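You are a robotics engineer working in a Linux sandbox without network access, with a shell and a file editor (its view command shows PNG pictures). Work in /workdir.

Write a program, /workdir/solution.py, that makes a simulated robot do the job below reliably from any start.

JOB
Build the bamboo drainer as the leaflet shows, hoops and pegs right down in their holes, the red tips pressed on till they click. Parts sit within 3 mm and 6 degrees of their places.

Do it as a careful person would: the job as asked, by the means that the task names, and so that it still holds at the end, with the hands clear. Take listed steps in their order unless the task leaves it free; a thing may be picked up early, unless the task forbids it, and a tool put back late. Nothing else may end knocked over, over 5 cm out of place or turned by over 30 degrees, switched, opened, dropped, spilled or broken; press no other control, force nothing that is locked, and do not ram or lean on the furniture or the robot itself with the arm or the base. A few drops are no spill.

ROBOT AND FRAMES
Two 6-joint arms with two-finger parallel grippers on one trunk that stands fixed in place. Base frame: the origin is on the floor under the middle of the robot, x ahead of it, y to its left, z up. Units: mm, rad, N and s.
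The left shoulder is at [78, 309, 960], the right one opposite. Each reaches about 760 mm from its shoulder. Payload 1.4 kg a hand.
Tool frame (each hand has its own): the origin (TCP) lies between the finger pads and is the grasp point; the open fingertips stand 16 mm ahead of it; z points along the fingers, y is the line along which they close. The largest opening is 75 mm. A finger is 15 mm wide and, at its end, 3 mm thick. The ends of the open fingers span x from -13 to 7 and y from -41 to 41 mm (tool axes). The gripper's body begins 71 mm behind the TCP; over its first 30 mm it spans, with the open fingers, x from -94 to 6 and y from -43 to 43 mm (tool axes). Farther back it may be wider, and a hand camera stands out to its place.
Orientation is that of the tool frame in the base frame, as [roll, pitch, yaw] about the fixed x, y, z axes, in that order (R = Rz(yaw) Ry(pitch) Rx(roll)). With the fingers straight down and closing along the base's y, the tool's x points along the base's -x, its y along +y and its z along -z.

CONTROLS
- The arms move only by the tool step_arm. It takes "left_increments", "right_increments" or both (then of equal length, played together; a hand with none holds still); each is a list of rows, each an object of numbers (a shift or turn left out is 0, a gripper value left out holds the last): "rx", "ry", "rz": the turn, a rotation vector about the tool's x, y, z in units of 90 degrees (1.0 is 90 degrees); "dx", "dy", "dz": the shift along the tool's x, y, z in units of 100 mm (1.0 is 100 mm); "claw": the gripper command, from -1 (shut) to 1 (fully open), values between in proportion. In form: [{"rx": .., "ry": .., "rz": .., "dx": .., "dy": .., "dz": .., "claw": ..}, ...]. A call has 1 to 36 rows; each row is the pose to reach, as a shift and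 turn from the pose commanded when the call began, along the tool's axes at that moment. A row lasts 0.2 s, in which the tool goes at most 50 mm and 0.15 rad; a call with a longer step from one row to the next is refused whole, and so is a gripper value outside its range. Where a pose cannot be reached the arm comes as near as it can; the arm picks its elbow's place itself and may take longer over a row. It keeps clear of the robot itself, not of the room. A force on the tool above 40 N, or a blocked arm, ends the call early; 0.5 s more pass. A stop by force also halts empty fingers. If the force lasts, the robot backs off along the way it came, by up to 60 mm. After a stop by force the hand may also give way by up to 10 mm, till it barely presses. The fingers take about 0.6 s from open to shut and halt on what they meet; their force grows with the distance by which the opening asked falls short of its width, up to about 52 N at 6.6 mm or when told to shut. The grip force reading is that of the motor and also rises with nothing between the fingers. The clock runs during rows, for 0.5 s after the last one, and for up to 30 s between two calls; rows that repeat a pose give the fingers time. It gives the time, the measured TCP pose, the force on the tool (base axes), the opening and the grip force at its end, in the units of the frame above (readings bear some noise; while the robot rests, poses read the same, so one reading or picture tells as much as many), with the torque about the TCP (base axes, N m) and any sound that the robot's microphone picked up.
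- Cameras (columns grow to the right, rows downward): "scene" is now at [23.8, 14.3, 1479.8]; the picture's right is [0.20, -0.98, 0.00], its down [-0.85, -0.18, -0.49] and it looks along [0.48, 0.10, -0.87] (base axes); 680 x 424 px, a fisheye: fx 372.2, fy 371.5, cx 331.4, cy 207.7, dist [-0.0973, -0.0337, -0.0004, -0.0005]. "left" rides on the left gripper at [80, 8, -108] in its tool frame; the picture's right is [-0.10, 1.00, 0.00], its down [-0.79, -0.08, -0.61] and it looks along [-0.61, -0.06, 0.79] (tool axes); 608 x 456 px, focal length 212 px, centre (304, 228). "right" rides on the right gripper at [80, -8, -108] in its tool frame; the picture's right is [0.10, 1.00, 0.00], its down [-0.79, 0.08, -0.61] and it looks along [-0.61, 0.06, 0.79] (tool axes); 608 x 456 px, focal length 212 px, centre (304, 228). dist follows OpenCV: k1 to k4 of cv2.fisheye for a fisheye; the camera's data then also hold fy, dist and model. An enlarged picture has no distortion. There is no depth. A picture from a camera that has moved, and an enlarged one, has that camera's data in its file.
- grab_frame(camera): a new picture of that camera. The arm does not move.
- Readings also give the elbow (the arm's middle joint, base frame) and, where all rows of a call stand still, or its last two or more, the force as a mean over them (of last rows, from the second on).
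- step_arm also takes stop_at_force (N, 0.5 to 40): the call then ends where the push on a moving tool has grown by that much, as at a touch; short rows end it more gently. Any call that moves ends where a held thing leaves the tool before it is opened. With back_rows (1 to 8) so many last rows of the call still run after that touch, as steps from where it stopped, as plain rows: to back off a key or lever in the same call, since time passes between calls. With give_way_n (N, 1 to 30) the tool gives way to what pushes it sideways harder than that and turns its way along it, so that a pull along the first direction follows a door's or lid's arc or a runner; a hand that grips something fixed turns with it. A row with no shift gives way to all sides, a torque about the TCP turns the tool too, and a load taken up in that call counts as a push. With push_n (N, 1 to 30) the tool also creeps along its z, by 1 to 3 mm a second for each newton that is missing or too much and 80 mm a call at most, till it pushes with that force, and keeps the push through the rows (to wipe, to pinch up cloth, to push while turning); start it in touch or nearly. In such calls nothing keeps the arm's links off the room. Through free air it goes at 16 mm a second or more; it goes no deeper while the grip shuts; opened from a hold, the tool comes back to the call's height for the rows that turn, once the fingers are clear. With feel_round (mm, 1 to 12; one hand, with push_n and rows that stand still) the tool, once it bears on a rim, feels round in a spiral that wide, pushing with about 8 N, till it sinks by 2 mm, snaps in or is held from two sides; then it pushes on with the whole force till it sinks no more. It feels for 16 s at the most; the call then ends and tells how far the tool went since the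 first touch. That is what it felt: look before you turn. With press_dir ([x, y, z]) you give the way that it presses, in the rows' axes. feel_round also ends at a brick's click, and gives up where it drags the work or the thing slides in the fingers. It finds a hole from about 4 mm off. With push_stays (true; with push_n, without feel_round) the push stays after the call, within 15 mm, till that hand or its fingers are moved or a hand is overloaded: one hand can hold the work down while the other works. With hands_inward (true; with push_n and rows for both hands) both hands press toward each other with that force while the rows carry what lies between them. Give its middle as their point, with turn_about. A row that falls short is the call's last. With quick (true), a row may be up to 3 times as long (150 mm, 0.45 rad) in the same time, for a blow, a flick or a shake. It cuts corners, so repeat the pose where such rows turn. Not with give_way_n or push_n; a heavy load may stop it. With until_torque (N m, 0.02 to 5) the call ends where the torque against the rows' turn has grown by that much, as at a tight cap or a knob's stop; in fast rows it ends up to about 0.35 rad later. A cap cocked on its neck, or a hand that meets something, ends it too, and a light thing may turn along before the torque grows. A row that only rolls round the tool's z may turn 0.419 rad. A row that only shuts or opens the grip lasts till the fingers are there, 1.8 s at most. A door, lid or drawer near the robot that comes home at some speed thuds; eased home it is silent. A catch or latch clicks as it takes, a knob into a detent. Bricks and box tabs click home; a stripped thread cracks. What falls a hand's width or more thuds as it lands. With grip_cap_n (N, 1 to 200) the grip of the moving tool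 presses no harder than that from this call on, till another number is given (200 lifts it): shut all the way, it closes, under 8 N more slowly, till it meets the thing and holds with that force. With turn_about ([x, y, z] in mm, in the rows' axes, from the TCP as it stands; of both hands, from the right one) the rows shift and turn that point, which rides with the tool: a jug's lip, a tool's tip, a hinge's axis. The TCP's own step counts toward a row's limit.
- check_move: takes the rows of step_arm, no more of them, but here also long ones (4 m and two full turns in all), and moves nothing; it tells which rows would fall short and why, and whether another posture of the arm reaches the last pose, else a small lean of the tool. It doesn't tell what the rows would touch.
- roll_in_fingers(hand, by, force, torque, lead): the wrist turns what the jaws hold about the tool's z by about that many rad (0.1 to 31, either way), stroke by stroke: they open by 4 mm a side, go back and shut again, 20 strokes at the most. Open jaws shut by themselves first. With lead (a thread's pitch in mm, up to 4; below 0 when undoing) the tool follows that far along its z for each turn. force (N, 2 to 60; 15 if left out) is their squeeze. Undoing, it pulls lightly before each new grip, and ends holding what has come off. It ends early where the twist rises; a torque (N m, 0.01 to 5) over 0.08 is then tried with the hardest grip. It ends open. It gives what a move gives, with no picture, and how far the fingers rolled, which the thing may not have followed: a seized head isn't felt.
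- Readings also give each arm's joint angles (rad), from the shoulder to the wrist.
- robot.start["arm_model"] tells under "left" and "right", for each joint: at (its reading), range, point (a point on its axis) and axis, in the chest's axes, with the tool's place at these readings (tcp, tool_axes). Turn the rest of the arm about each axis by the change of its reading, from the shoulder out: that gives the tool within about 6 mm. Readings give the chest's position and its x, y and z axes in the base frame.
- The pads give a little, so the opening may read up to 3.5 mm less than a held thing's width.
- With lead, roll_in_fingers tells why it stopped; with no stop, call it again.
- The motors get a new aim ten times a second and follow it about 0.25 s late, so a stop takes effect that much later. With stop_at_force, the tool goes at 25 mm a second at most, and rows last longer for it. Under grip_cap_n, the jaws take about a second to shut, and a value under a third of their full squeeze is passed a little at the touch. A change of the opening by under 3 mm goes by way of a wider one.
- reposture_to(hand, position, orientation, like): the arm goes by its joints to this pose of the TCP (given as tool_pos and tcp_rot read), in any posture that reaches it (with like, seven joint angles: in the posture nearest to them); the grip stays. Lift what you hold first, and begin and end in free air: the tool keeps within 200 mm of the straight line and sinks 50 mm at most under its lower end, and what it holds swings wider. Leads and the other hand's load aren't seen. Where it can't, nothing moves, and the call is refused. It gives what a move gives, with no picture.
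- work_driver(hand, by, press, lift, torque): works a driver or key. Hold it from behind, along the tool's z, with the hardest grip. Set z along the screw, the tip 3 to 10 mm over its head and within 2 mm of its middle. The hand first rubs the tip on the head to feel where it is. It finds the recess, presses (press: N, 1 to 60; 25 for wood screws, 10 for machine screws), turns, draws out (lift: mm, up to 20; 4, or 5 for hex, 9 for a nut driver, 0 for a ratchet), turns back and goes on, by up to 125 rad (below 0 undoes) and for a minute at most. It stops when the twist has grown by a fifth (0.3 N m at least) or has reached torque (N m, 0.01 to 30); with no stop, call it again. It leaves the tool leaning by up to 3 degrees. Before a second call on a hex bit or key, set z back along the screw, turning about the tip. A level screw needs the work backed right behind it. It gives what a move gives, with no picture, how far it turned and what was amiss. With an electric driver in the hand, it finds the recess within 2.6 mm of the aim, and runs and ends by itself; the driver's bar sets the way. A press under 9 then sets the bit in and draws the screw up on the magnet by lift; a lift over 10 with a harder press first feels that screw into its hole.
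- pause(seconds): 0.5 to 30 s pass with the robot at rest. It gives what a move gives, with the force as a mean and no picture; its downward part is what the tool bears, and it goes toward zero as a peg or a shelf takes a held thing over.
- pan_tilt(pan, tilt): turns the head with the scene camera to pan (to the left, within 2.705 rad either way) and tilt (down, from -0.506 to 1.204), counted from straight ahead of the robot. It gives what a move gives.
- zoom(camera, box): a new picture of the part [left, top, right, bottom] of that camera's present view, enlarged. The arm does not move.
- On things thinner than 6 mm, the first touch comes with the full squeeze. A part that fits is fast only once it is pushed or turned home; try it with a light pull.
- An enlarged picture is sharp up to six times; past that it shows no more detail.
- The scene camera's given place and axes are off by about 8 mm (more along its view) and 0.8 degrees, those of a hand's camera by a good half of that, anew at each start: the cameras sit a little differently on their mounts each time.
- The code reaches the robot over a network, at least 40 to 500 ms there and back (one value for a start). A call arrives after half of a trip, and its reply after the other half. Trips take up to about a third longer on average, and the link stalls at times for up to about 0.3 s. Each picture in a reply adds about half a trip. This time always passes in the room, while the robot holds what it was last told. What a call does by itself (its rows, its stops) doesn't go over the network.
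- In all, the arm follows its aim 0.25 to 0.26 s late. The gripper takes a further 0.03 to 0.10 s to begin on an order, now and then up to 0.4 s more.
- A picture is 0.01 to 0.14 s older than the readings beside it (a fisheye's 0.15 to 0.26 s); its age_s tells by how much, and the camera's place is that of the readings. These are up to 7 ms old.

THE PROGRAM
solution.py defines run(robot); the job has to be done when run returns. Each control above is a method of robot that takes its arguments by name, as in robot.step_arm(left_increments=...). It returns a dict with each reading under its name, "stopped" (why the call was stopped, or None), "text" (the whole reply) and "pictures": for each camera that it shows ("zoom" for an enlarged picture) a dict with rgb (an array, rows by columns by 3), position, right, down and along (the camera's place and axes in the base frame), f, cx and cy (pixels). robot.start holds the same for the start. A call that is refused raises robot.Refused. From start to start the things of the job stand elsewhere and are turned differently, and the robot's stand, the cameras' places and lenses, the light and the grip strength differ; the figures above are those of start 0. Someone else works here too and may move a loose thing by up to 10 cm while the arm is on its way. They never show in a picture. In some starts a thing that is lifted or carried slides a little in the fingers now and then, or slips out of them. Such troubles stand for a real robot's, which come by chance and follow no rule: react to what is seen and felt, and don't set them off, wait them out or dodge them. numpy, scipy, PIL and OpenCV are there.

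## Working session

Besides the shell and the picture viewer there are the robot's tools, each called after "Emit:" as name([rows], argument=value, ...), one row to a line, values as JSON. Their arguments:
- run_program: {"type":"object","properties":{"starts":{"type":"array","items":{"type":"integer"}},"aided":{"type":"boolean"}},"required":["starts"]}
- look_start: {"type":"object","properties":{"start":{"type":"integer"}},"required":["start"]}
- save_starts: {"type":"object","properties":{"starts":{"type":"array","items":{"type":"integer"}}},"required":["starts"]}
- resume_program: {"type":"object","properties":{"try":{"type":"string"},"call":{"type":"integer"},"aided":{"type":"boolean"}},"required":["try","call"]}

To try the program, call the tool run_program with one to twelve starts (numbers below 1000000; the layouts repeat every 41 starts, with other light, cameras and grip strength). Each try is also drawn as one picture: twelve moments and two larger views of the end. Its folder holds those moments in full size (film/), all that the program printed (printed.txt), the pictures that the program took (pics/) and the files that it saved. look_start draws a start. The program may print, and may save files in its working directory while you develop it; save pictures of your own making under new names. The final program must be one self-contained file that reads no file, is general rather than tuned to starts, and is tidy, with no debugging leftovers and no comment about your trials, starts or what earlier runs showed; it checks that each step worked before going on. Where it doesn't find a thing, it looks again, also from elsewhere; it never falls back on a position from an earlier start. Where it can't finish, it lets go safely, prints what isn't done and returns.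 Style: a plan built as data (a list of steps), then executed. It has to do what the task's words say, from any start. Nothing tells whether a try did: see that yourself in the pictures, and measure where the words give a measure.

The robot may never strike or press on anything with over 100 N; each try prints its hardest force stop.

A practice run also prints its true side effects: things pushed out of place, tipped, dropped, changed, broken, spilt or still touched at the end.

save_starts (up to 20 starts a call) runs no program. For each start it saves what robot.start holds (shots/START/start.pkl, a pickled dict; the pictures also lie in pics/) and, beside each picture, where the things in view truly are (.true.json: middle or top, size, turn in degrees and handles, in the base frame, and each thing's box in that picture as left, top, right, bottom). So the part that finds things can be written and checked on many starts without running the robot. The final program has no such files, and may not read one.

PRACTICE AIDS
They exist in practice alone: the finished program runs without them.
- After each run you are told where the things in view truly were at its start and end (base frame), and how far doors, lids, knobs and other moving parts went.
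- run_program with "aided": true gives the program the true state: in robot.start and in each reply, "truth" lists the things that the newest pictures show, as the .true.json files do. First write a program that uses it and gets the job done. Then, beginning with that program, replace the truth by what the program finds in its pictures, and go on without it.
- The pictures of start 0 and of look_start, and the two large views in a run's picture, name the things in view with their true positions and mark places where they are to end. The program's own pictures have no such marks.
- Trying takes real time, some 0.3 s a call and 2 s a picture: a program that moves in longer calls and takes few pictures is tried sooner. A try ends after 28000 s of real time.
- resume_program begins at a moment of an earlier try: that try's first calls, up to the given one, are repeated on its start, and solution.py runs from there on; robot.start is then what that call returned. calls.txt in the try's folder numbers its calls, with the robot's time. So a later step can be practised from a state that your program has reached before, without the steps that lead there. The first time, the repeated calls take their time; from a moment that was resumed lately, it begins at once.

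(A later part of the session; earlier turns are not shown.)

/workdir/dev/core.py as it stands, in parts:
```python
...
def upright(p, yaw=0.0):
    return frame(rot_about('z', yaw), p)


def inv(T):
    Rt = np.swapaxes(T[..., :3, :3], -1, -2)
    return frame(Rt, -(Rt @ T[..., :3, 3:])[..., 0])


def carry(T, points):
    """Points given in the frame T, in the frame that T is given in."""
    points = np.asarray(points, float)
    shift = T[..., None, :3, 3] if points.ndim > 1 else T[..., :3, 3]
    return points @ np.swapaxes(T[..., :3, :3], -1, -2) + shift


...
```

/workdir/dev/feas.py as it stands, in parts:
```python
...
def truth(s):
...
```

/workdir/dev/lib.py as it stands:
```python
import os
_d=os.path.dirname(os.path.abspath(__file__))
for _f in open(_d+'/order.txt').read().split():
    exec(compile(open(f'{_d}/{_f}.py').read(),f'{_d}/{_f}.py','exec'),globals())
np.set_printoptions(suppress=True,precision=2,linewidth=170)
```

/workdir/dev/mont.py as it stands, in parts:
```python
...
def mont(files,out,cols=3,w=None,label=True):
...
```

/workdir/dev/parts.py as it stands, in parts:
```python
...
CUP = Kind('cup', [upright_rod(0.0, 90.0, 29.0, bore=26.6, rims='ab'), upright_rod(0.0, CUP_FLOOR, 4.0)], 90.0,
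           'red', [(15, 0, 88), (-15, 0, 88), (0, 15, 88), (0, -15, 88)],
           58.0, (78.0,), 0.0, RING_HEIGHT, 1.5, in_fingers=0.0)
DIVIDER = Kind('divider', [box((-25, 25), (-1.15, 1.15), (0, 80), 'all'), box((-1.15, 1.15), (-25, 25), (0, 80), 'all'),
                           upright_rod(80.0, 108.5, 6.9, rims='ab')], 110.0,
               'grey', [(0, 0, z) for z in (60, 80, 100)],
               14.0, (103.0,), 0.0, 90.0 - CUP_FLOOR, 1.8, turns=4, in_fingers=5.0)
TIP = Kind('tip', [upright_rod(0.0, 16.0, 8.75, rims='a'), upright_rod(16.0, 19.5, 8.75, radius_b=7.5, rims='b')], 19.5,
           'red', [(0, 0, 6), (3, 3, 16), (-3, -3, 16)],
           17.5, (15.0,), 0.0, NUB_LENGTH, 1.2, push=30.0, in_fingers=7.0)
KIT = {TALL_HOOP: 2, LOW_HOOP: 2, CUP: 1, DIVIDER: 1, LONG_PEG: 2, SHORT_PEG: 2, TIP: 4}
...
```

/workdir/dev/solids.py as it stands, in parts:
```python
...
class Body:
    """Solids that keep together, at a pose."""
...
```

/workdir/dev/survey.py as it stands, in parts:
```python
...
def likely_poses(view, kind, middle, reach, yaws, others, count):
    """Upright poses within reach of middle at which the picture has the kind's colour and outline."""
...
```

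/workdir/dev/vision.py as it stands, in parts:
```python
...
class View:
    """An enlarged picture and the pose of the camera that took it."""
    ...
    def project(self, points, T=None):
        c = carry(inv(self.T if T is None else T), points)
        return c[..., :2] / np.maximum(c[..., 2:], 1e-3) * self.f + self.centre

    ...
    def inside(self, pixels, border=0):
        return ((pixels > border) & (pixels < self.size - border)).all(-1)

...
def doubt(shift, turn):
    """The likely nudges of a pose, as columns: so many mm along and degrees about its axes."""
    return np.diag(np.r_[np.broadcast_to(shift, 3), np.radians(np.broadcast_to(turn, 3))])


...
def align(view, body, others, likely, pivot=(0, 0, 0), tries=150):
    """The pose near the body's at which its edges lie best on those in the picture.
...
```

Emit:
run_program(starts=[1,3,5,8,11,17,18,19])

```text
start 1: the program ran to its end; ended at 139 s after 70 calls; force stops 0; side effects: none; picture: runs/014_start1/film.png
truly, at the start (base frame, mm): drainer base middle [487.0, -4.0, 758.0], turned 42.0 degrees; tall plate hoop middle [435.0, 306.0, 801.0], turned -87.0 degrees; tall plate hoop middle [440.0, 218.0, 801.0], turned -87.0 degrees; low plate hoop middle [433.0, 350.0, 783.0], turned -87.0 degrees; low plate hoop middle [437.0, 262.0, 783.0], turned -87.0 degrees; cutlery cup middle [596.0, 329.0, 805.0], turned 62.0 degrees; cup divider middle [573.0, 246.0, 815.0], turned -87.0 degrees; long cup peg middle [569.0, -325.0, 810.0], turned -101.0 degrees; long cup peg middle [555.0, -394.0, 810.0], turned -101.0 degrees; short cup peg middle [492.0, -382.0, 790.0], turned -101.0 degrees; peg tip middle [428.0, -389.0, 770.0], turned -98.0 degrees; peg tip middle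 [426.0, -291.0, 770.0], turned 16.0 degrees; peg tip middle [377.0, -360.0, 770.0], turned 79.0 degrees; peg packing middle [479.0, -344.0, 750.0], turned -101.0 degrees; hoop packing middle [496.0, 287.0, 750.0], turned -87.0 degrees
truly, at the end (base frame, mm): drainer base middle [487.0, -4.0, 758.0], turned 42.0 degrees; tall plate hoop middle [435.0, 306.0, 801.0], turned -87.0 degrees; tall plate hoop middle [440.0, 218.0, 801.0], turned -87.0 degrees; low plate hoop middle [433.0, 350.0, 783.0], turned -87.0 degrees; low plate hoop middle [437.0, 262.0, 783.0], turned -87.0 degrees; cutlery cup middle [596.0, 329.0, 805.0], turned 62.0 degrees; cup divider middle [573.0, 246.0, 815.0], turned -87.0 degrees; long cup peg middle [569.0, -325.0, 810.0], turned -101.0 degrees; long cup peg middle [555.0, -394.0, 810.0], turned -101.0 degrees; short cup peg middle [505.0, -313.0, 790.0], turned -101.0 degrees; short cup peg middle [492.0, -382.0, 790.0], turned -101.0 degrees; peg tip middle [428.0, -389.0, 770.0], turned -98.0 degrees; peg tip middle [426.0, -291.0, 770.0], turned 16.0 degrees; peg tip middle [377.0, -360.0, 770.0], turned 79.0 degrees
base [491.7  -1.7 762.1] 41.7
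left 7 rms 0.7 mount [-2.1  1.3  3.2] [ 1.3  0.2 -1.9]
right 7 rms 0.58 mount [ 1.2 -2.7  3.2] [-1.7 -1.9  2.1]

start 3: the program ran to its end; ended at 126 s after 69 calls; force stops 0; side effects: none; picture: runs/014_start3/film.png
truly, at the start (base frame, mm): drainer base middle [485.0, -18.0, 758.0], turned -108.0 degrees; tall plate hoop middle [384.0, 311.0, 801.0], turned -86.0 degrees; tall plate hoop middle [391.0, 224.0, 801.0], turned -86.0 degrees; low plate hoop middle [380.0, 355.0, 783.0], turned -86.0 degrees; low plate hoop middle [387.0, 268.0, 783.0], turned -86.0 degrees; cutlery cup middle [547.0, 326.0, 805.0], turned -176.0 degrees; cup divider middle [524.0, 255.0, 815.0], turned -86.0 degrees; long cup peg middle [546.0, -300.0, 810.0], turned -90.0 degrees; long cup peg middle [547.0, -370.0, 810.0], turned -90.0 degrees; short cup peg middle [481.0, -301.0, 790.0], turned -90.0 degrees; short cup peg middle [482.0, -371.0, 790.0], turned -90.0 degrees; peg tip middle [416.0, -301.0, 770.0], turned 90.0 degrees; peg tip middle [417.0, -371.0, 770.0], turned 90.0 degrees; peg tip middle [364.0, -301.0, 770.0], turned 90.0 degrees; peg tip middle [382.0, -366.0, 770.0], turned 63.0 degrees; hoop packing middle [445.0, 294.0, 750.0], turned -86.0 degrees
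truly, at the end (base frame, mm): drainer base middle [485.0, -18.0, 758.0], turned -108.0 degrees; tall plate hoop middle [384.0, 311.0, 801.0], turned -86.0 degrees; tall plate hoop middle [391.0, 224.0, 801.0], turned -86.0 degrees; low plate hoop middle [380.0, 355.0, 783.0], turned -86.0 degrees; low plate hoop middle [387.0, 268.0, 783.0], turned -86.0 degrees; cutlery cup middle [547.0, 326.0, 805.0], turned -176.0 degrees; cup divider middle [524.0, 255.0, 815.0], turned -86.0 degrees; long cup peg middle [546.0, -300.0, 810.0], turned -90.0 degrees; long cup peg middle [547.0, -370.0, 810.0], turned -90.0 degrees; short cup peg middle [481.0, -301.0, 790.0], turned -90.0 degrees; short cup peg middle [482.0, -371.0, 790.0], turned -90.0 degrees; peg tip middle [416.0, -301.0, 770.0], turned 90.0 degrees; peg tip middle [417.0, -371.0, 770.0], turned 90.0 degrees; peg tip middle [364.0, -301.0, 770.0], turned 90.0 degrees; peg tip middle [382.0, -366.0, 770.0], turned 63.0 degrees
base [479.8 -15.8 763.8] -107.7
left 7 rms 0.61 mount [-2.3  1.9 -0.4] [-2.2  2.   0.1]
right 7 rms 0.53 mount [-0.8  1.2 -1. ] [-2.1  0.6 -1.6]

start 5: the program ran to its end; ended at 117 s after 68 calls; force stops 0; side effects: none; picture: runs/014_start5/film.png
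truly, at the start (base frame, mm): drainer base middle [422.0, 27.0, 758.0], turned -23.0 degrees; tall plate hoop middle [358.0, 356.0, 801.0], turned -75.0 degrees; tall plate hoop middle [380.0, 271.0, 801.0], turned -75.0 degrees; low plate hoop middle [347.0, 399.0, 783.0], turned -75.0 degrees; low plate hoop middle [369.0, 314.0, 783.0], turned -75.0 degrees; cutlery cup middle [438.0, 421.0, 805.0], turned 111.0 degrees; cup divider middle [505.0, 326.0, 815.0], turned -75.0 degrees; long cup peg middle [484.0, -258.0, 810.0], turned -85.0 degrees; long cup peg middle [489.0, -328.0, 810.0], turned -85.0 degrees; short cup peg middle [419.0, -263.0, 790.0], turned -85.0 degrees; short cup peg middle [425.0, -333.0, 790.0], turned -85.0 degrees; peg tip middle [339.0, -239.0, 770.0], turned 110.0 degrees; peg tip middle [360.0, -338.0, 770.0], turned 95.0 degrees; peg tip middle [289.0, -266.0, 770.0], turned 94.0 degrees; peg tip middle [308.0, -342.0, 770.0], turned 95.0 degrees; hoop packing middle [421.0, 350.0, 750.0], turned -75.0 degrees
truly, at the end (base frame, mm): drainer base middle [422.0, 27.0, 758.0], turned -23.0 degrees; tall plate hoop middle [358.0, 356.0, 801.0], turned -75.0 degrees; tall plate hoop middle [380.0, 271.0, 801.0], turned -75.0 degrees; low plate hoop middle [347.0, 399.0, 783.0], turned -75.0 degrees; low plate hoop middle [369.0, 314.0, 783.0], turned -75.0 degrees; cutlery cup middle [438.0, 421.0, 805.0], turned 111.0 degrees; cup divider middle [505.0, 326.0, 815.0], turned -75.0 degrees; long cup peg middle [484.0, -258.0, 810.0], turned -85.0 degrees; long cup peg middle [489.0, -328.0, 810.0], turned -85.0 degrees; short cup peg middle [419.0, -263.0, 790.0], turned -85.0 degrees; short cup peg middle [425.0, -333.0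, 790.0], turned -85.0 degrees; peg tip middle [339.0, -239.0, 770.0], turned 110.0 degrees; peg tip middle [360.0, -338.0, 770.0], turned 95.0 degrees; peg tip middle [289.0, -266.0, 770.0], turned 94.0 degrees; peg tip middle [308.0, -342.0, 770.0], turned 95.0 degrees
base [423.8  27.5 772.5] -22.8
left 7 rms 0.81 mount [ 4.5 -0.9 -3.4] [ 4.6  0.6 -3.8]
right 7 rms 0.71 mount [4.1 0.1 3.6] [ 3.8 -1.3  3.8]

start 8: the program ran to its end; ended at 145 s after 72 calls; force stops 0; side effects: none; picture: runs/014_start8/film.png
truly, at the start (base frame, mm): drainer base middle [358.0, -18.0, 758.0], turned 76.0 degrees; tall plate hoop middle [332.0, 317.0, 801.0], turned -95.0 degrees; tall plate hoop middle [325.0, 229.0, 801.0], turned -95.0 degrees; low plate hoop middle [335.0, 361.0, 783.0], turned -95.0 degrees; low plate hoop middle [328.0, 273.0, 783.0], turned -95.0 degrees; cutlery cup middle [468.0, 329.0, 805.0], turned -95.0 degrees; cup divider middle [461.0, 239.0, 815.0], turned -95.0 degrees; long cup peg middle [426.0, -282.0, 810.0], turned -75.0 degrees; long cup peg middle [444.0, -350.0, 810.0], turned -75.0 degrees; short cup peg middle [363.0, -299.0, 790.0], turned -75.0 degrees; short cup peg middle [381.0, -367.0, 790.0], turned -75.0 degrees; peg tip middle [309.0, -282.0, 770.0], turned 41.0 degrees; peg tip middle [309.0, -395.0, 770.0], turned 72.0 degrees; peg tip middle [250.0, -303.0, 770.0], turned -154.0 degrees; peg tip middle [268.0, -397.0, 770.0], turned 105.0 degrees; hoop packing middle [390.0, 290.0, 750.0], turned -95.0 degrees
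truly, at the end (base frame, mm): drainer base middle [358.0, -18.0, 758.0], turned 76.0 degrees; tall plate hoop middle [332.0, 317.0, 801.0], turned -95.0 degrees; tall plate hoop middle [325.0, 229.0, 801.0], turned -95.0 degrees; low plate hoop middle [335.0, 361.0, 783.0], turned -95.0 degrees; low plate hoop middle [328.0, 273.0, 783.0], turned -95.0 degrees; cutlery cup middle [468.0, 329.0, 805.0], turned -95.0 degrees; cup divider middle [461.0, 239.0, 815.0], turned -95.0 degrees; long cup peg middle [426.0, -282.0, 810.0], turned -75.0 degrees; long cup peg middle [444.0, -350.0, 810.0], turned -75.0 degrees; short cup peg middle [363.0, -299.0, 790.0], turned -75.0 degrees; short cup peg middle [381.0, -367.0, 790.0], turned -75.0 degrees; peg tip middle [309.0, -282.0, 770.0], turned 41.0 degrees; peg tip middle [309.0, -395.0, 770.0], turned 72.0 degrees; peg tip middle [250.0, -303.0, 770.0], turned -154.0 degrees; peg tip middle [268.0, -397.0, 770.0], turned 105.0 degrees; peg packing middle [353.0, -338.0, 750.0], turned -75.0 degrees
base [356.8 -20.6 764.6] 75.8
left 7 rms 0.6 mount [-5.2 -2.1  8.7] [-7.2 -0.3  6.8]
right 7 rms 0.58 mount [-3.1 -0.4 -0.1] [-1.6 -1.5 -0.7]

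start 11: the program ran to its end; ended at 115 s after 68 calls; force stops 0; side effects: none; picture: runs/014_start11/film.png
truly, at the start (base frame, mm): drainer base middle [482.0, 30.0, 758.0], turned -8.0 degrees; tall plate hoop middle [411.0, 404.0, 801.0], turned -92.0 degrees; tall plate hoop middle [408.0, 316.0, 801.0], turned -92.0 degrees; low plate hoop middle [413.0, 448.0, 783.0], turned -92.0 degrees; low plate hoop middle [409.0, 360.0, 783.0], turned -92.0 degrees; cutlery cup middle [515.0, 424.0, 805.0], turned 137.0 degrees; cup divider middle [567.0, 310.0, 815.0], turned -73.0 degrees; long cup peg middle [529.0, -165.0, 810.0], turned -79.0 degrees; long cup peg middle [542.0, -234.0, 810.0], turned -79.0 degrees; short cup peg middle [465.0, -178.0, 790.0], turned -79.0 degrees; short cup peg middle [479.0, -246.0, 790.0], turned -79.0 degrees; peg tip middle [402.0, -190.0, 770.0], turned 101.0 degrees; peg tip middle [415.0, -259.0, 770.0], turned 101.0 degrees; peg tip middle [350.0, -200.0, 770.0], turned 101.0 degrees; peg tip middle [354.0, -283.0, 770.0], turned -29.0 degrees; peg packing middle [452.0, -216.0, 750.0], turned -79.0 degrees
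truly, at the end (base frame, mm): drainer base middle [482.0, 30.0, 758.0], turned -8.0 degrees; tall plate hoop middle [411.0, 404.0, 801.0], turned -92.0 degrees; tall plate hoop middle [408.0, 316.0, 801.0], turned -92.0 degrees; low plate hoop middle [413.0, 448.0, 783.0], turned -92.0 degrees; low plate hoop middle [409.0, 360.0, 783.0], turned -92.0 degrees; cutlery cup middle [515.0, 424.0, 805.0], turned 137.0 degrees; cup divider middle [567.0, 310.0, 815.0], turned -73.0 degrees; long cup peg middle [529.0, -165.0, 810.0], turned -79.0 degrees; long cup peg middle [542.0, -234.0, 810.0], turned -79.0 degrees; short cup peg middle [465.0, -178.0, 790.0], turned -79.0 degrees; short cup peg middle [479.0, -246.0, 790.0], turned -79.0 degrees; peg tip middle [402.0, -190.0, 770.0], turned 101.0 degrees; peg tip middle [415.0, -259.0, 770.0], turned 101.0 degrees; peg tip middle [350.0, -200.0, 770.0], turned 101.0 degrees; peg tip middle [354.0, -283.0, 770.0], turned -29.0 degrees
base [477.3  34.3 766.3] -6.3
left 7 rms 0.5 mount [-3.2 -0.5  6.5] [-2.9 -0.5  4.2]
right 7 rms 0.36 mount [ 5.5  1.8 -3.8] [ 5.6  1.2 -2.9]

start 17: the program ran to its end; ended at 109 s after 68 calls; force stops 0; side effects: none; picture: runs/014_start17/film.png
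truly, at the start (base frame, mm): drainer base middle [479.0, -111.0, 758.0], turned -91.0 degrees; tall plate hoop middle [419.0, 209.0, 801.0], turned -80.0 degrees; tall plate hoop middle [434.0, 122.0, 801.0], turned -80.0 degrees; low plate hoop middle [411.0, 252.0, 783.0], turned -80.0 degrees; low plate hoop middle [427.0, 166.0, 783.0], turned -80.0 degrees; cutlery cup middle [522.0, 226.0, 805.0], turned 29.0 degrees; cup divider middle [581.0, 141.0, 815.0], turned -81.0 degrees; long cup peg middle [545.0, -412.0, 810.0], turned -90.0 degrees; long cup peg middle [545.0, -482.0, 810.0], turned -90.0 degrees; short cup peg middle [480.0, -412.0, 790.0], turned -90.0 degrees; short cup peg middle [480.0, -482.0, 790.0], turned -90.0 degrees; peg tip middle [415.0, -411.0, 770.0], turned 90.0 degrees; peg tip middle [415.0, -481.0, 770.0], turned 90.0 degrees; peg tip middle [363.0, -411.0, 770.0], turned 90.0 degrees; peg tip middle [363.0, -481.0, 770.0], turned 90.0 degrees; hoop packing middle [482.0, 198.0, 750.0], turned -80.0 degrees
truly, at the end (base frame, mm): drainer base middle [479.0, -111.0, 758.0], turned -91.0 degrees; tall plate hoop middle [419.0, 209.0, 801.0], turned -80.0 degrees; tall plate hoop middle [434.0, 122.0, 801.0], turned -80.0 degrees; low plate hoop middle [411.0, 252.0, 783.0], turned -80.0 degrees; low plate hoop middle [427.0, 166.0, 783.0], turned -80.0 degrees; cutlery cup middle [522.0, 226.0, 805.0], turned 29.0 degrees; cup divider middle [581.0, 141.0, 815.0], turned -81.0 degrees; long cup peg middle [545.0, -412.0, 810.0], turned -90.0 degrees; long cup peg middle [545.0, -482.0, 810.0], turned -90.0 degrees; short cup peg middle [480.0, -412.0, 790.0], turned -90.0 degrees; short cup peg middle [480.0, -482.0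, 790.0], turned -90.0 degrees; peg tip middle [415.0, -411.0, 770.0], turned 90.0 degrees; peg tip middle [415.0, -481.0, 770.0], turned 90.0 degrees; peg tip middle [363.0, -411.0, 770.0], turned 90.0 degrees; peg tip middle [363.0, -481.0, 770.0], turned 90.0 degrees; peg packing middle [460.0, -446.0, 750.0], turned -90.0 degrees
base [ 475.3 -112.   768. ] -90.6
left 7 rms 0.69 mount [-2.1 -3.8  8.9] [-3.8 -2.4  6.2]
right 7 rms 0.86 mount [-4.4 -2.4  3.6] [-4.7 -3.5  7.4]

start 18: the program ran to its end; ended at 105 s after 67 calls; force stops 0; side effects: none; picture: runs/014_start18/film.png
truly, at the start (base frame, mm): drainer base middle [490.0, -132.0, 758.0], turned 11.0 degrees; tall plate hoop middle [409.0, 190.0, 801.0], turned -93.0 degrees; tall plate hoop middle [404.0, 102.0, 801.0], turned -93.0 degrees; low plate hoop middle [411.0, 234.0, 783.0], turned -93.0 degrees; low plate hoop middle [407.0, 146.0, 783.0], turned -93.0 degrees; cutlery cup middle [520.0, 203.0, 805.0], turned -68.0 degrees; cup divider middle [540.0, 116.0, 815.0], turned -93.0 degrees; long cup peg middle [538.0, -447.0, 810.0], turned -84.0 degrees; short cup peg middle [465.0, -385.0, 790.0], turned -84.0 degrees; short cup peg middle [473.0, -454.0, 790.0], turned -84.0 degrees; peg tip middle [401.0, -392.0, 770.0], turned 96.0 degrees; peg tip middle [408.0, -461.0, 770.0], turned 96.0 degrees; peg tip middle [349.0, -398.0, 770.0], turned 96.0 degrees; peg tip middle [360.0, -496.0, 770.0], turned 96.0 degrees; peg packing middle [449.0, -422.0, 750.0], turned -84.0 degrees; hoop packing middle [468.0, 165.0, 750.0], turned -93.0 degrees
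truly, at the end (base frame, mm): drainer base middle [490.0, -132.0, 758.0], turned 11.0 degrees; tall plate hoop middle [409.0, 190.0, 801.0], turned -93.0 degrees; tall plate hoop middle [404.0, 102.0, 801.0], turned -93.0 degrees; low plate hoop middle [411.0, 234.0, 783.0], turned -93.0 degrees; low plate hoop middle [407.0, 146.0, 783.0], turned -93.0 degrees; cutlery cup middle [520.0, 203.0, 805.0], turned -68.0 degrees; cup divider middle [540.0, 116.0, 815.0], turned -93.0 degrees; long cup peg middle [530.0, -378.0, 810.0], turned -84.0 degrees; long cup peg middle [538.0, -447.0, 810.0], turned -84.0 degrees; short cup peg middle [465.0, -385.0, 790.0], turned -84.0 degrees; short cup peg middle [473.0, -454.0, 790.0], turned -84.0 degrees; peg tip middle [401.0, -392.0, 770.0], turned 96.0 degrees; peg tip middle [408.0, -461.0, 770.0], turned 96.0 degrees; peg tip middle [349.0, -398.0, 770.0], turned 96.0 degrees; peg tip middle [360.0, -496.0, 770.0], turned 96.0 degrees; peg packing middle [449.0, -422.0, 750.0], turned -84.0 degrees
base [ 488.3 -126.6  764.2] 11.0
left 7 rms 0.79 mount [ 3.6 -1.8  0.1] [ 2.  -1.8 -0.2]
solution.py:458: RuntimeWarning: invalid value encountered in scalar divide
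  spots.append([(columns * share).sum() / share.sum() + x - 4.5,
solution.py:459: RuntimeWarning: invalid value encountered in scalar divide
  (rows * share).sum() / share.sum() + y - 4.5, share.sum()])
right 7 rms 0.59 mount [ 6.9  0.6 -7.3] [ 7.5 -0.7 -6.2]

start 19: the program ran to its end; ended at 136 s after 79 calls; force stops 0; side effects: none; picture: runs/014_start19/film.png
truly, at the start (base frame, mm): drainer base middle [461.0, 20.0, 758.0], turned 93.0 degrees; tall plate hoop middle [448.0, 369.0, 801.0], turned -73.0 degrees; tall plate hoop middle [474.0, 285.0, 801.0], turned -73.0 degrees; low plate hoop middle [435.0, 411.0, 783.0], turned -73.0 degrees; low plate hoop middle [461.0, 327.0, 783.0], turned -73.0 degrees; cutlery cup middle [569.0, 455.0, 805.0], turned -177.0 degrees; cup divider middle [597.0, 345.0, 815.0], turned -73.0 degrees; long cup peg middle [575.0, -228.0, 810.0], turned -93.0 degrees; long cup peg middle [572.0, -297.0, 810.0], turned -93.0 degrees; short cup peg middle [511.0, -224.0, 790.0], turned -93.0 degrees; short cup peg middle [507.0, -294.0, 790.0], turned -93.0 degrees; peg tip middle [460.0, -195.0, 770.0], turned -144.0 degrees; peg tip middle [453.0, -306.0, 770.0], turned -21.0 degrees; peg tip middle [394.0, -218.0, 770.0], turned 87.0 degrees; peg tip middle [409.0, -304.0, 770.0], turned -17.0 degrees; hoop packing middle [512.0, 366.0, 750.0], turned -73.0 degrees
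truly, at the end (base frame, mm): drainer base middle [461.0, 20.0, 758.0], turned 93.0 degrees; tall plate hoop middle [448.0, 369.0, 801.0], turned -73.0 degrees; tall plate hoop middle [474.0, 285.0, 801.0], turned -73.0 degrees; low plate hoop middle [435.0, 411.0, 783.0], turned -73.0 degrees; low plate hoop middle [461.0, 327.0, 783.0], turned -73.0 degrees; cutlery cup middle [569.0, 455.0, 805.0], turned -177.0 degrees; cup divider middle [597.0, 345.0, 815.0], turned -73.0 degrees; long cup peg middle [575.0, -228.0, 810.0], turned -93.0 degrees; long cup peg middle [572.0, -297.0, 810.0], turned -93.0 degrees; short cup peg middle [511.0, -224.0, 790.0], turned -93.0 degrees; short cup peg middle [507.0, -294.0, 790.0], turned -93.0 degrees; peg tip middle [460.0, -195.0, 770.0], turned -144.0 degrees; peg tip middle [453.0, -306.0, 770.0], turned -21.0 degrees; peg tip middle [394.0, -218.0, 770.0], turned 87.0 degrees; peg tip middle [409.0, -304.0, 770.0], turned -17.0 degrees
base [465.8  17.9 767.6] 91.8
left 7 rms 0.67 mount [1.2 5.5 0.1] [-0.9  6.7  0.6]
right 7 rms 0.77 mount [-1.6 -1.8  7. ] [-1.7 -1.9  6.4]
```

```bash
cd /workdir; cat > dev/v1.py <<'EOF'
import sys; sys.path.insert(0,'dev')
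from lib import *; from logs import Log; from mont import mont
ims=[]
for s in (1,3,5,8,11,17,18,19):
    L=Log(f'runs/014_start{s}')
    n=[x for x in L.notes if x[1]=='leaflet'][0][2]
    ims.append(L.pic(n)['rgb'])
mont(ims,'/tmp/a.png',4,440)
L=Log('runs/014_start5')
mont([L.pic(x[4])['rgb'] for x in L.notes if x[1]=='tile'][::-1],'/tmp/b.png',4,440)
print(ims[0].shape)
EOF
python3 dev/v1.py
```

```text
(680, 680, 3)
```

View /tmp/a.png

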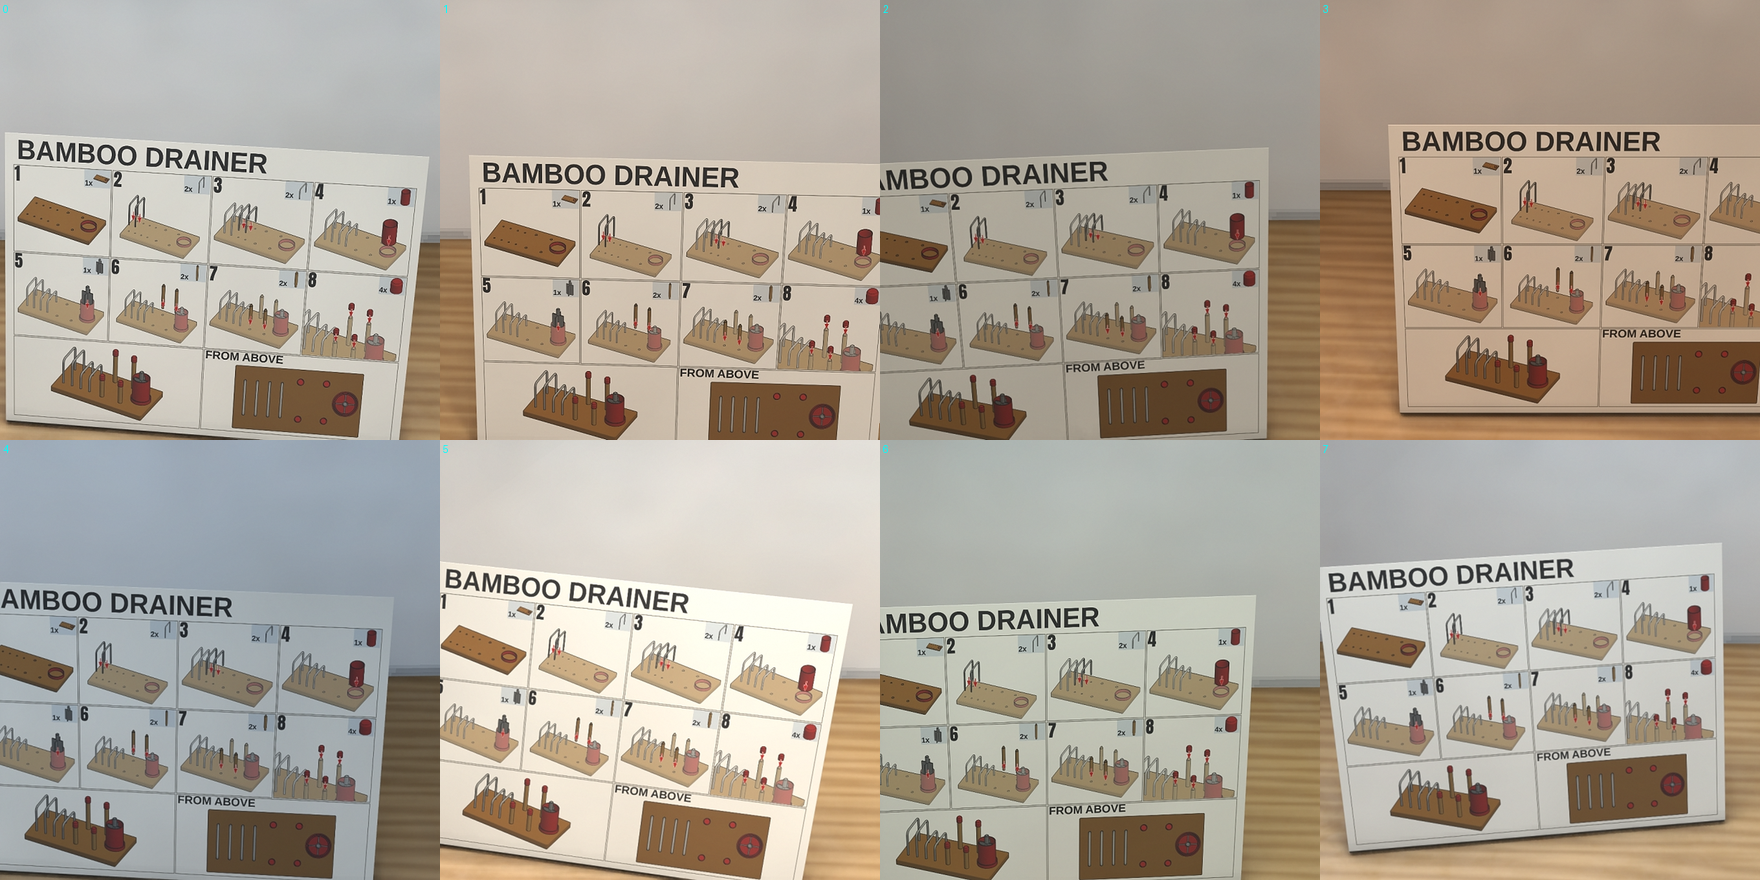

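View /tmp/b.png

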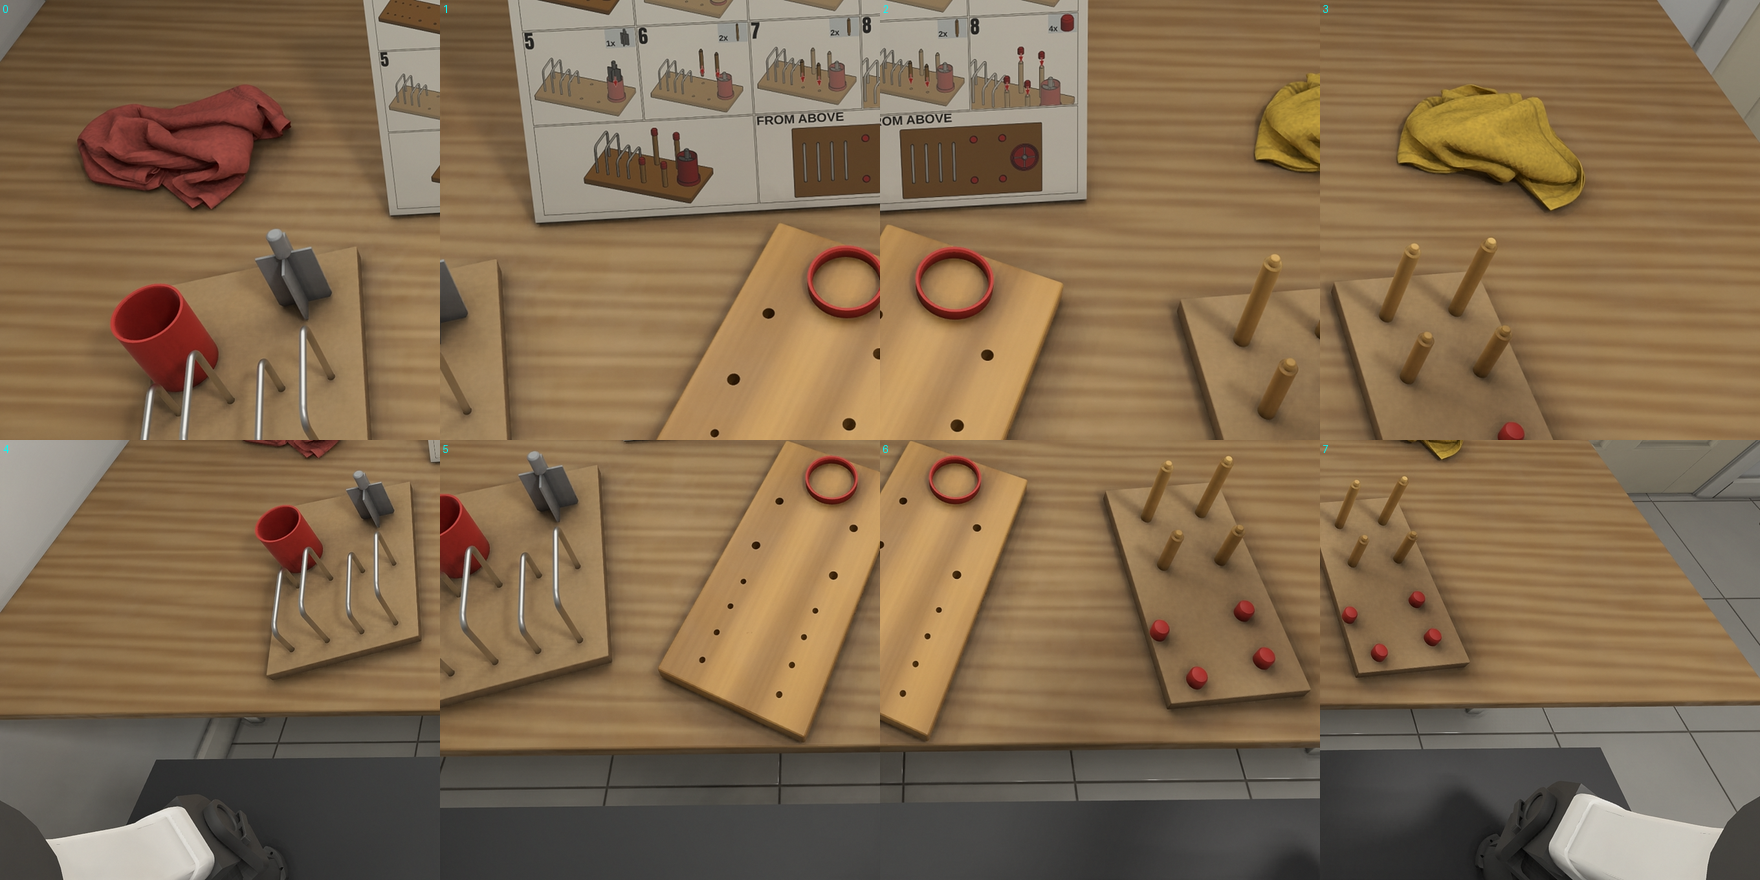

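```bash
cd /workdir; cat > dev/tiles.py <<'EOF'
import sys; sys.path.insert(0,'dev')
from lib import *; from logs import Log; from feas import truth
def load(s,run='014'):
    L=Log(f'runs/{run}_start{s}'); _,_,base,T=[x for x in L.notes if x[1]=='base'][0]
    tb,P=truth(s); C=base@inv(tb)
    tiles=[(x[2],x[3],View(L.pic(x[4]),T)) for x in L.notes if x[1]=='tile']
    return L,base,[(k,C@t) for k,t,_ in P],tiles
EOF
cat > dev/v2.py <<'EOF'
from tiles import *
import time
for s in (1,3,5,8,11,17,18,19):
    L,base,P,tiles=load(s)
    pts=carry(base,[(x,y,0) for x in np.linspace(-150,70,12) for y in (-70,-20,0,20,70)])
    cols=[]
    for _,_,v in tiles:
        p=v.project(pts); p=p[v.inside(p,2)].astype(int); cols+=list(v.rgb[p[:,1],p[:,0]])
    wood=np.median(cols,0); out={}; sup={}
    for k,T in P:
        v=min(tiles,key=lambda t:np.hypot(t[0]-T[0,3],t[1]-T[1,3]))[2]
        f=align(v,Body(k.solids,T),[Body(a.solids,b) for a,b in P if b is not T and np.linalg.norm(b[:3,3]-T[:3,3])<150],doubt((4,4,1),(.3,.3,2)))
        p=v.project(carry(f.T,k.probes)); p=p[v.inside(p,2)].astype(int)
        c=np.log((cv2.blur(v.rgb,(3,3))[p[:,1],p[:,0]]+3.)/(wood+3))
        out.setdefault(k.name.split()[-1],[]).extend(np.c_[c[:,0]-c[:,1],c[:,1]-c[:,2],c[:,1]]); sup.setdefault(k.name.split()[-1],[]).append(f.support)
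    print(s,wood,' | '.join('%s %.2f rg %.2f..%.2f gb %.2f..%.2f'%(n,min(sup[n]),*np.percentile(np.array(c)[:,0],[10,90]),*np.percentile(np.array(c)[:,1],[10,90])) for n,c in out.items()))
EOF
OMP_NUM_THREADS=1 python3 dev/v2.py
```

```text
1 [254. 214. 158.] hoop 0.67 rg -0.17..-0.16 gb -0.30..-0.28 | cup 0.91 rg 1.24..1.42 gb -0.24..-0.17 | divider 0.82 rg -0.17..-0.16 gb -0.30..-0.29 | peg 0.80 rg 0.14..0.18 gb 0.31..0.35 | tip 0.92 rg 0.70..0.94 gb -0.26..-0.19
3 [227. 172. 108.] hoop 0.63 rg -0.26..-0.18 gb -0.43..-0.35 | cup 0.87 rg 1.23..1.39 gb -0.28..-0.25 | divider 0.82 rg -0.23..-0.21 gb -0.42..-0.41 | peg 0.83 rg 0.10..0.14 gb 0.22..0.27 | tip 0.92 rg 0.59..0.91 gb -0.37..-0.30
5 [194. 151.  97.] hoop 0.66 rg -0.23..0.37 gb -0.39..-0.13 | cup 0.89 rg 1.26..1.38 gb -0.32..-0.22 | divider 0.81 rg -0.23..-0.20 gb -0.40..-0.40 | peg 0.77 rg 0.07..0.14 gb 0.21..0.32 | tip 0.89 rg 0.73..0.92 gb -0.36..-0.30
8 [239. 172. 108.] hoop 0.74 rg -0.27..-0.20 gb -0.36..-0.33 | cup 0.91 rg 1.31..1.51 gb -0.23..-0.06 | divider 0.83 rg -0.22..-0.17 gb -0.38..-0.34 | peg 0.76 rg 0.09..0.16 gb 0.26..0.35 | tip 0.91 rg 0.65..0.89 gb -0.32..-0.28
11 [209. 181. 142.] hoop 0.61 rg -0.18..-0.17 gb -0.27..-0.25 | cup 0.89 rg 1.20..1.38 gb -0.24..-0.20 | divider 0.86 rg -0.21..-0.19 gb -0.32..-0.31 | peg 0.82 rg 0.08..0.12 gb 0.25..0.31 | tip 0.93 rg 0.68..0.82 gb -0.28..-0.25
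17 [255. 244. 177.] hoop 0.60 rg -0.04..-0.03 gb -0.31..-0.30 | cup 0.91 rg 1.40..1.74 gb -0.17..-0.14 | divider 0.88 rg -0.02..0.00 gb -0.30..-0.28 | peg 0.79 rg 0.31..0.36 gb 0.32..0.38 | tip 0.85 rg 0.77..1.11 gb -0.24..-0.15
18 [206. 172. 120.] hoop 0.70 rg -0.20..-0.18 gb -0.33..-0.30 | cup 0.94 rg 1.34..1.62 gb -0.20..-0.17 | divider 0.83 rg -0.22..-0.19 gb -0.35..-0.32 | peg 0.80 rg 0.13..0.17 gb 0.33..0.40 | tip 0.88 rg 0.66..0.97 gb -0.28..-0.18
19 [254.  215.  160.5] hoop 0.66 rg -0.16..0.00 gb -0.29..-0.07 | cup 0.85 rg 1.29..1.46 gb -0.28..-0.20 | divider 0.85 rg -0.19..-0.17 gb -0.32..-0.30 | peg 0.80 rg 0.14..0.18 gb 0.29..0.34 | tip 0.87 rg 0.68..0.95 gb -0.29..-0.22
```

```bash
cd /workdir; cat > dev/v3.py <<'EOF'
from tiles import *
import time
for s in map(int,sys.argv[1:]):
    L,base,P,tiles=load(s); t0=time.time(); print('start',s)
    for kind in KIT:
        out=[]
        yaws=np.radians(np.arange(0,360/kind.turns,4 if kind.turns==2 else 10))
        for x,y,v in tiles:
            for sc,T in likely_poses(v,kind,np.array([x,y,base[2,3]-5-kind.packed]),135,yaws,[],5):
                f=align(v,Body(kind.solids,T),[],doubt((2,2,.7),(.2,.2,2)),tries=20)
                d=[(np.linalg.norm(b[:2,3]-f.T[:2,3]),a) for a,b in P]; d=min(d,key=lambda e:e[0])
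                out.append((sc,f.support,'OK' if d[0]<6 and d[1] is kind else ('~'+d[1].name[:6] if d[0]<15 else '-')))
        out.sort(reverse=True)
        print('  %-10s'%kind.name,' '.join('%.2f/%.2f%s'%o for o in out[:9]))
    print('%.0fs'%(time.time()-t0))
EOF
OMP_NUM_THREADS=1 python3 dev/v3.py 5 8 17
```

```text
start 5
  tall hoop  0.70/0.68OK 0.62/0.65- 0.59/0.76~tall h 0.57/0.61- 0.55/0.37- 0.54/0.56- 0.54/0.64- 0.54/0.60- 0.53/0.50-
  low hoop   0.72/0.65- 0.67/0.72- 0.65/0.70~low ho 0.65/0.63OK 0.62/0.71~tall h 0.59/0.76- 0.58/0.60- 0.55/0.54- 0.54/0.59-
  cup        0.87/0.87OK 0.44/0.38~cup 0.43/0.50~cup 0.38/0.44~cup 0.38/0.39- 0.38/0.37- 0.37/0.31- 0.36/0.37-
  divider    0.79/0.81OK 0.52/0.44~divide 0.51/0.45- 0.51/0.42- 0.49/0.40- 0.49/0.45- 0.48/0.50~divide 0.46/0.45- 0.45/0.43-
  long peg   0.74/0.84OK 0.70/0.81OK 0.70/0.81OK 0.53/0.60~long p 0.53/0.46- 0.52/0.51- 0.51/0.52- 0.50/0.51~long p 0.49/0.60~long p
  short peg  0.76/0.81OK 0.69/0.67- 0.67/0.77OK 0.66/0.80OK 0.62/0.68- 0.56/0.63~long p 0.56/0.62- 0.55/0.61~long p 0.55/0.57-
  tip        0.95/0.91OK 0.94/0.92OK 0.91/0.92OK 0.87/0.95OK 0.85/0.93OK 0.64/0.65- 0.56/0.53- 0.53/0.56- 0.53/0.51-
17s
start 8
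  tall hoop  0.70/0.83OK 0.68/0.77OK 0.51/0.46- 0.49/0.48- 0.48/0.54- 0.47/0.57- 0.45/0.39- 0.45/0.44- 0.45/0.37-
  low hoop   0.76/0.78- 0.70/0.69- 0.66/0.73OK 0.65/0.71OK 0.50/0.43- 0.50/0.47- 0.49/0.48- 0.48/0.44- 0.48/0.49~tall h
  cup        0.95/0.89OK 0.88/0.92OK 0.44/0.51~cup 0.44/0.88OK 0.43/0.38- 0.43/0.85OK 0.41/0.37~cup 0.40/0.34- 0.37/0.34-
  divider    0.74/0.86OK 0.72/0.83OK 0.50/0.58OK 0.48/0.38~divide 0.48/0.55~divide 0.42/0.39- 0.41/0.41- 0.41/0.39- 0.41/0.38~divide
  long peg   0.71/0.82OK 0.64/0.80OK 0.55/0.84OK 0.49/0.50- 0.49/0.53~long p 0.46/0.55~long p 0.46/0.54- 0.41/0.48- 0.41/0.45-
  short peg  0.69/0.79OK 0.69/0.76OK 0.67/0.68- 0.65/0.63- 0.63/0.75- 0.57/0.72- 0.55/0.55- 0.54/0.61~long p 0.51/0.61-
  tip        0.96/0.94OK 0.94/0.92OK 0.93/0.96OK 0.91/0.94OK 0.62/0.56- 0.59/0.44- 0.59/0.57- 0.56/0.58- 0.53/0.60-
16s
start 17
  tall hoop  0.89/0.84~tall h 0.83/0.82~tall h 0.82/0.72OK 0.79/0.68OK 0.71/0.72~tall h 0.66/0.49~tall h 0.63/0.56- 0.58/0.62- 0.57/0.49-
  low hoop   0.93/0.75- 0.93/0.78~tall h 0.86/0.64- 0.86/0.68OK 0.85/0.81- 0.85/0.83- 0.78/0.71- 0.74/0.74- 0.58/0.67~low ho
  cup        0.87/0.89OK 0.46/0.37- 0.46/0.35- 0.43/0.34- 0.42/0.89OK 0.38/0.32- 0.37/0.35- 0.37/0.33- 0.36/0.32-
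  divider    0.82/0.88OK 0.61/0.63~divide 0.52/0.59OK 0.44/0.33- 0.42/0.33- 0.41/0.38~tall h 0.41/0.40- 0.40/0.33- 0.39/0.40-
  long peg   0.75/0.78OK 0.73/0.78OK 0.54/0.57~long p 0.54/0.58~long p 0.53/0.57~long p 0.50/0.47- 0.45/0.47- 0.43/0.48- 0.42/0.43~short 
  short peg  0.68/0.66- 0.68/0.82OK 0.66/0.78OK 0.65/0.66- 0.61/0.61- 0.52/0.58~short  0.48/0.77OK 0.48/0.46- 0.40/0.43-
  tip        0.93/0.85OK 0.92/0.85OK 0.91/0.85OK 0.90/0.85OK 0.62/0.49- 0.54/0.61- 0.54/0.63- 0.49/0.60- 0.49/0.58-
16s
```

```bash
cd /workdir; cat > dev/v4.py <<'EOF'
import sys; sys.path.insert(0,'dev')
from lib import *; import json
from feas import truth
R={}
for s in range(20):
    th=json.load(open(f'shots/{s}/pics/000_scene.true.json'))['things']; b,P=truth(s)
    for t in th:
        if 'packing' in t['name']:
            T=upright(t['centre'],np.radians(t['yaw']))
            for k,p in P:
                d=carry(inv(T),p[:3,3])
                if abs(d[0])<110 and abs(d[1])<150: R.setdefault((k.name,int(np.sign(d[0])) if k not in (CUP,DIVIDER,TIP) else 0),[]).append(d[:2])
            R.setdefault((t['name'],0),[]).append([*t['centre'][:2],t['yaw']])
for k,v in sorted(R.items()): v=np.array(v); print(k,len(v),np.median(v,0),v.min(0),v.max(0))
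EOF
python3 dev/v4.py
```

```text
Traceback (most recent call last):
  File "/workdir/dev/v4.py", line 10, in <module>
    for k,p in P:
        ^^^
ValueError: too many values to unpack (expected 2)
```

```bash
cd /workdir; sed -i 's/for k,p in P:/for k,p,_ in P:/' dev/v4.py; python3 dev/v4.py
```

```text
('cup', 0) 12 [-45.48  77.42] [-68.45  34.8 ] [-20.63 103.98]
('divider', 0) 11 [44.93 74.75] [16.   35.97] [73.33 87.6 ]
('hoop packing', 0) 12 [471.  288.5 -86.5] [ 390.  165. -105.] [583. 401. -73.]
('long peg', -1) 11 [-35.37  85.05] [-35.82  84.39] [-34.    85.33]
('long peg', 1) 12 [34.71 84.99] [34.05 84.  ] [36.   86.08]
('low hoop', -1) 12 [-65.94 -60.43] [-66.48 -61.02] [-65.39 -58.8 ]
('low hoop', 1) 12 [ 22.   -60.17] [ 21.31 -60.71] [ 22.38 -59.55]
('peg packing', 0) 12 [ 480.5 -321.   -87. ] [ 394. -422. -101.] [ 524. -216.  -72.]
('short peg', -1) 11 [-35.  20.] [-35.52  19.39] [-34.55  20.22]
('short peg', 1) 12 [34.89 20.17] [34.2 19. ] [35.38 20.78]
('tall hoop', -1) 12 [-21.86 -60.18] [-22.17 -60.8 ] [-21.21 -59.3 ]
('tall hoop', 1) 12 [ 66.19 -60.02] [ 65.7  -61.12] [ 66.51 -58.75]
('tip', 0) 46 [ 34.02 -72.37] [ -65.82 -120.18] [ 68.09 -19.  ]
```

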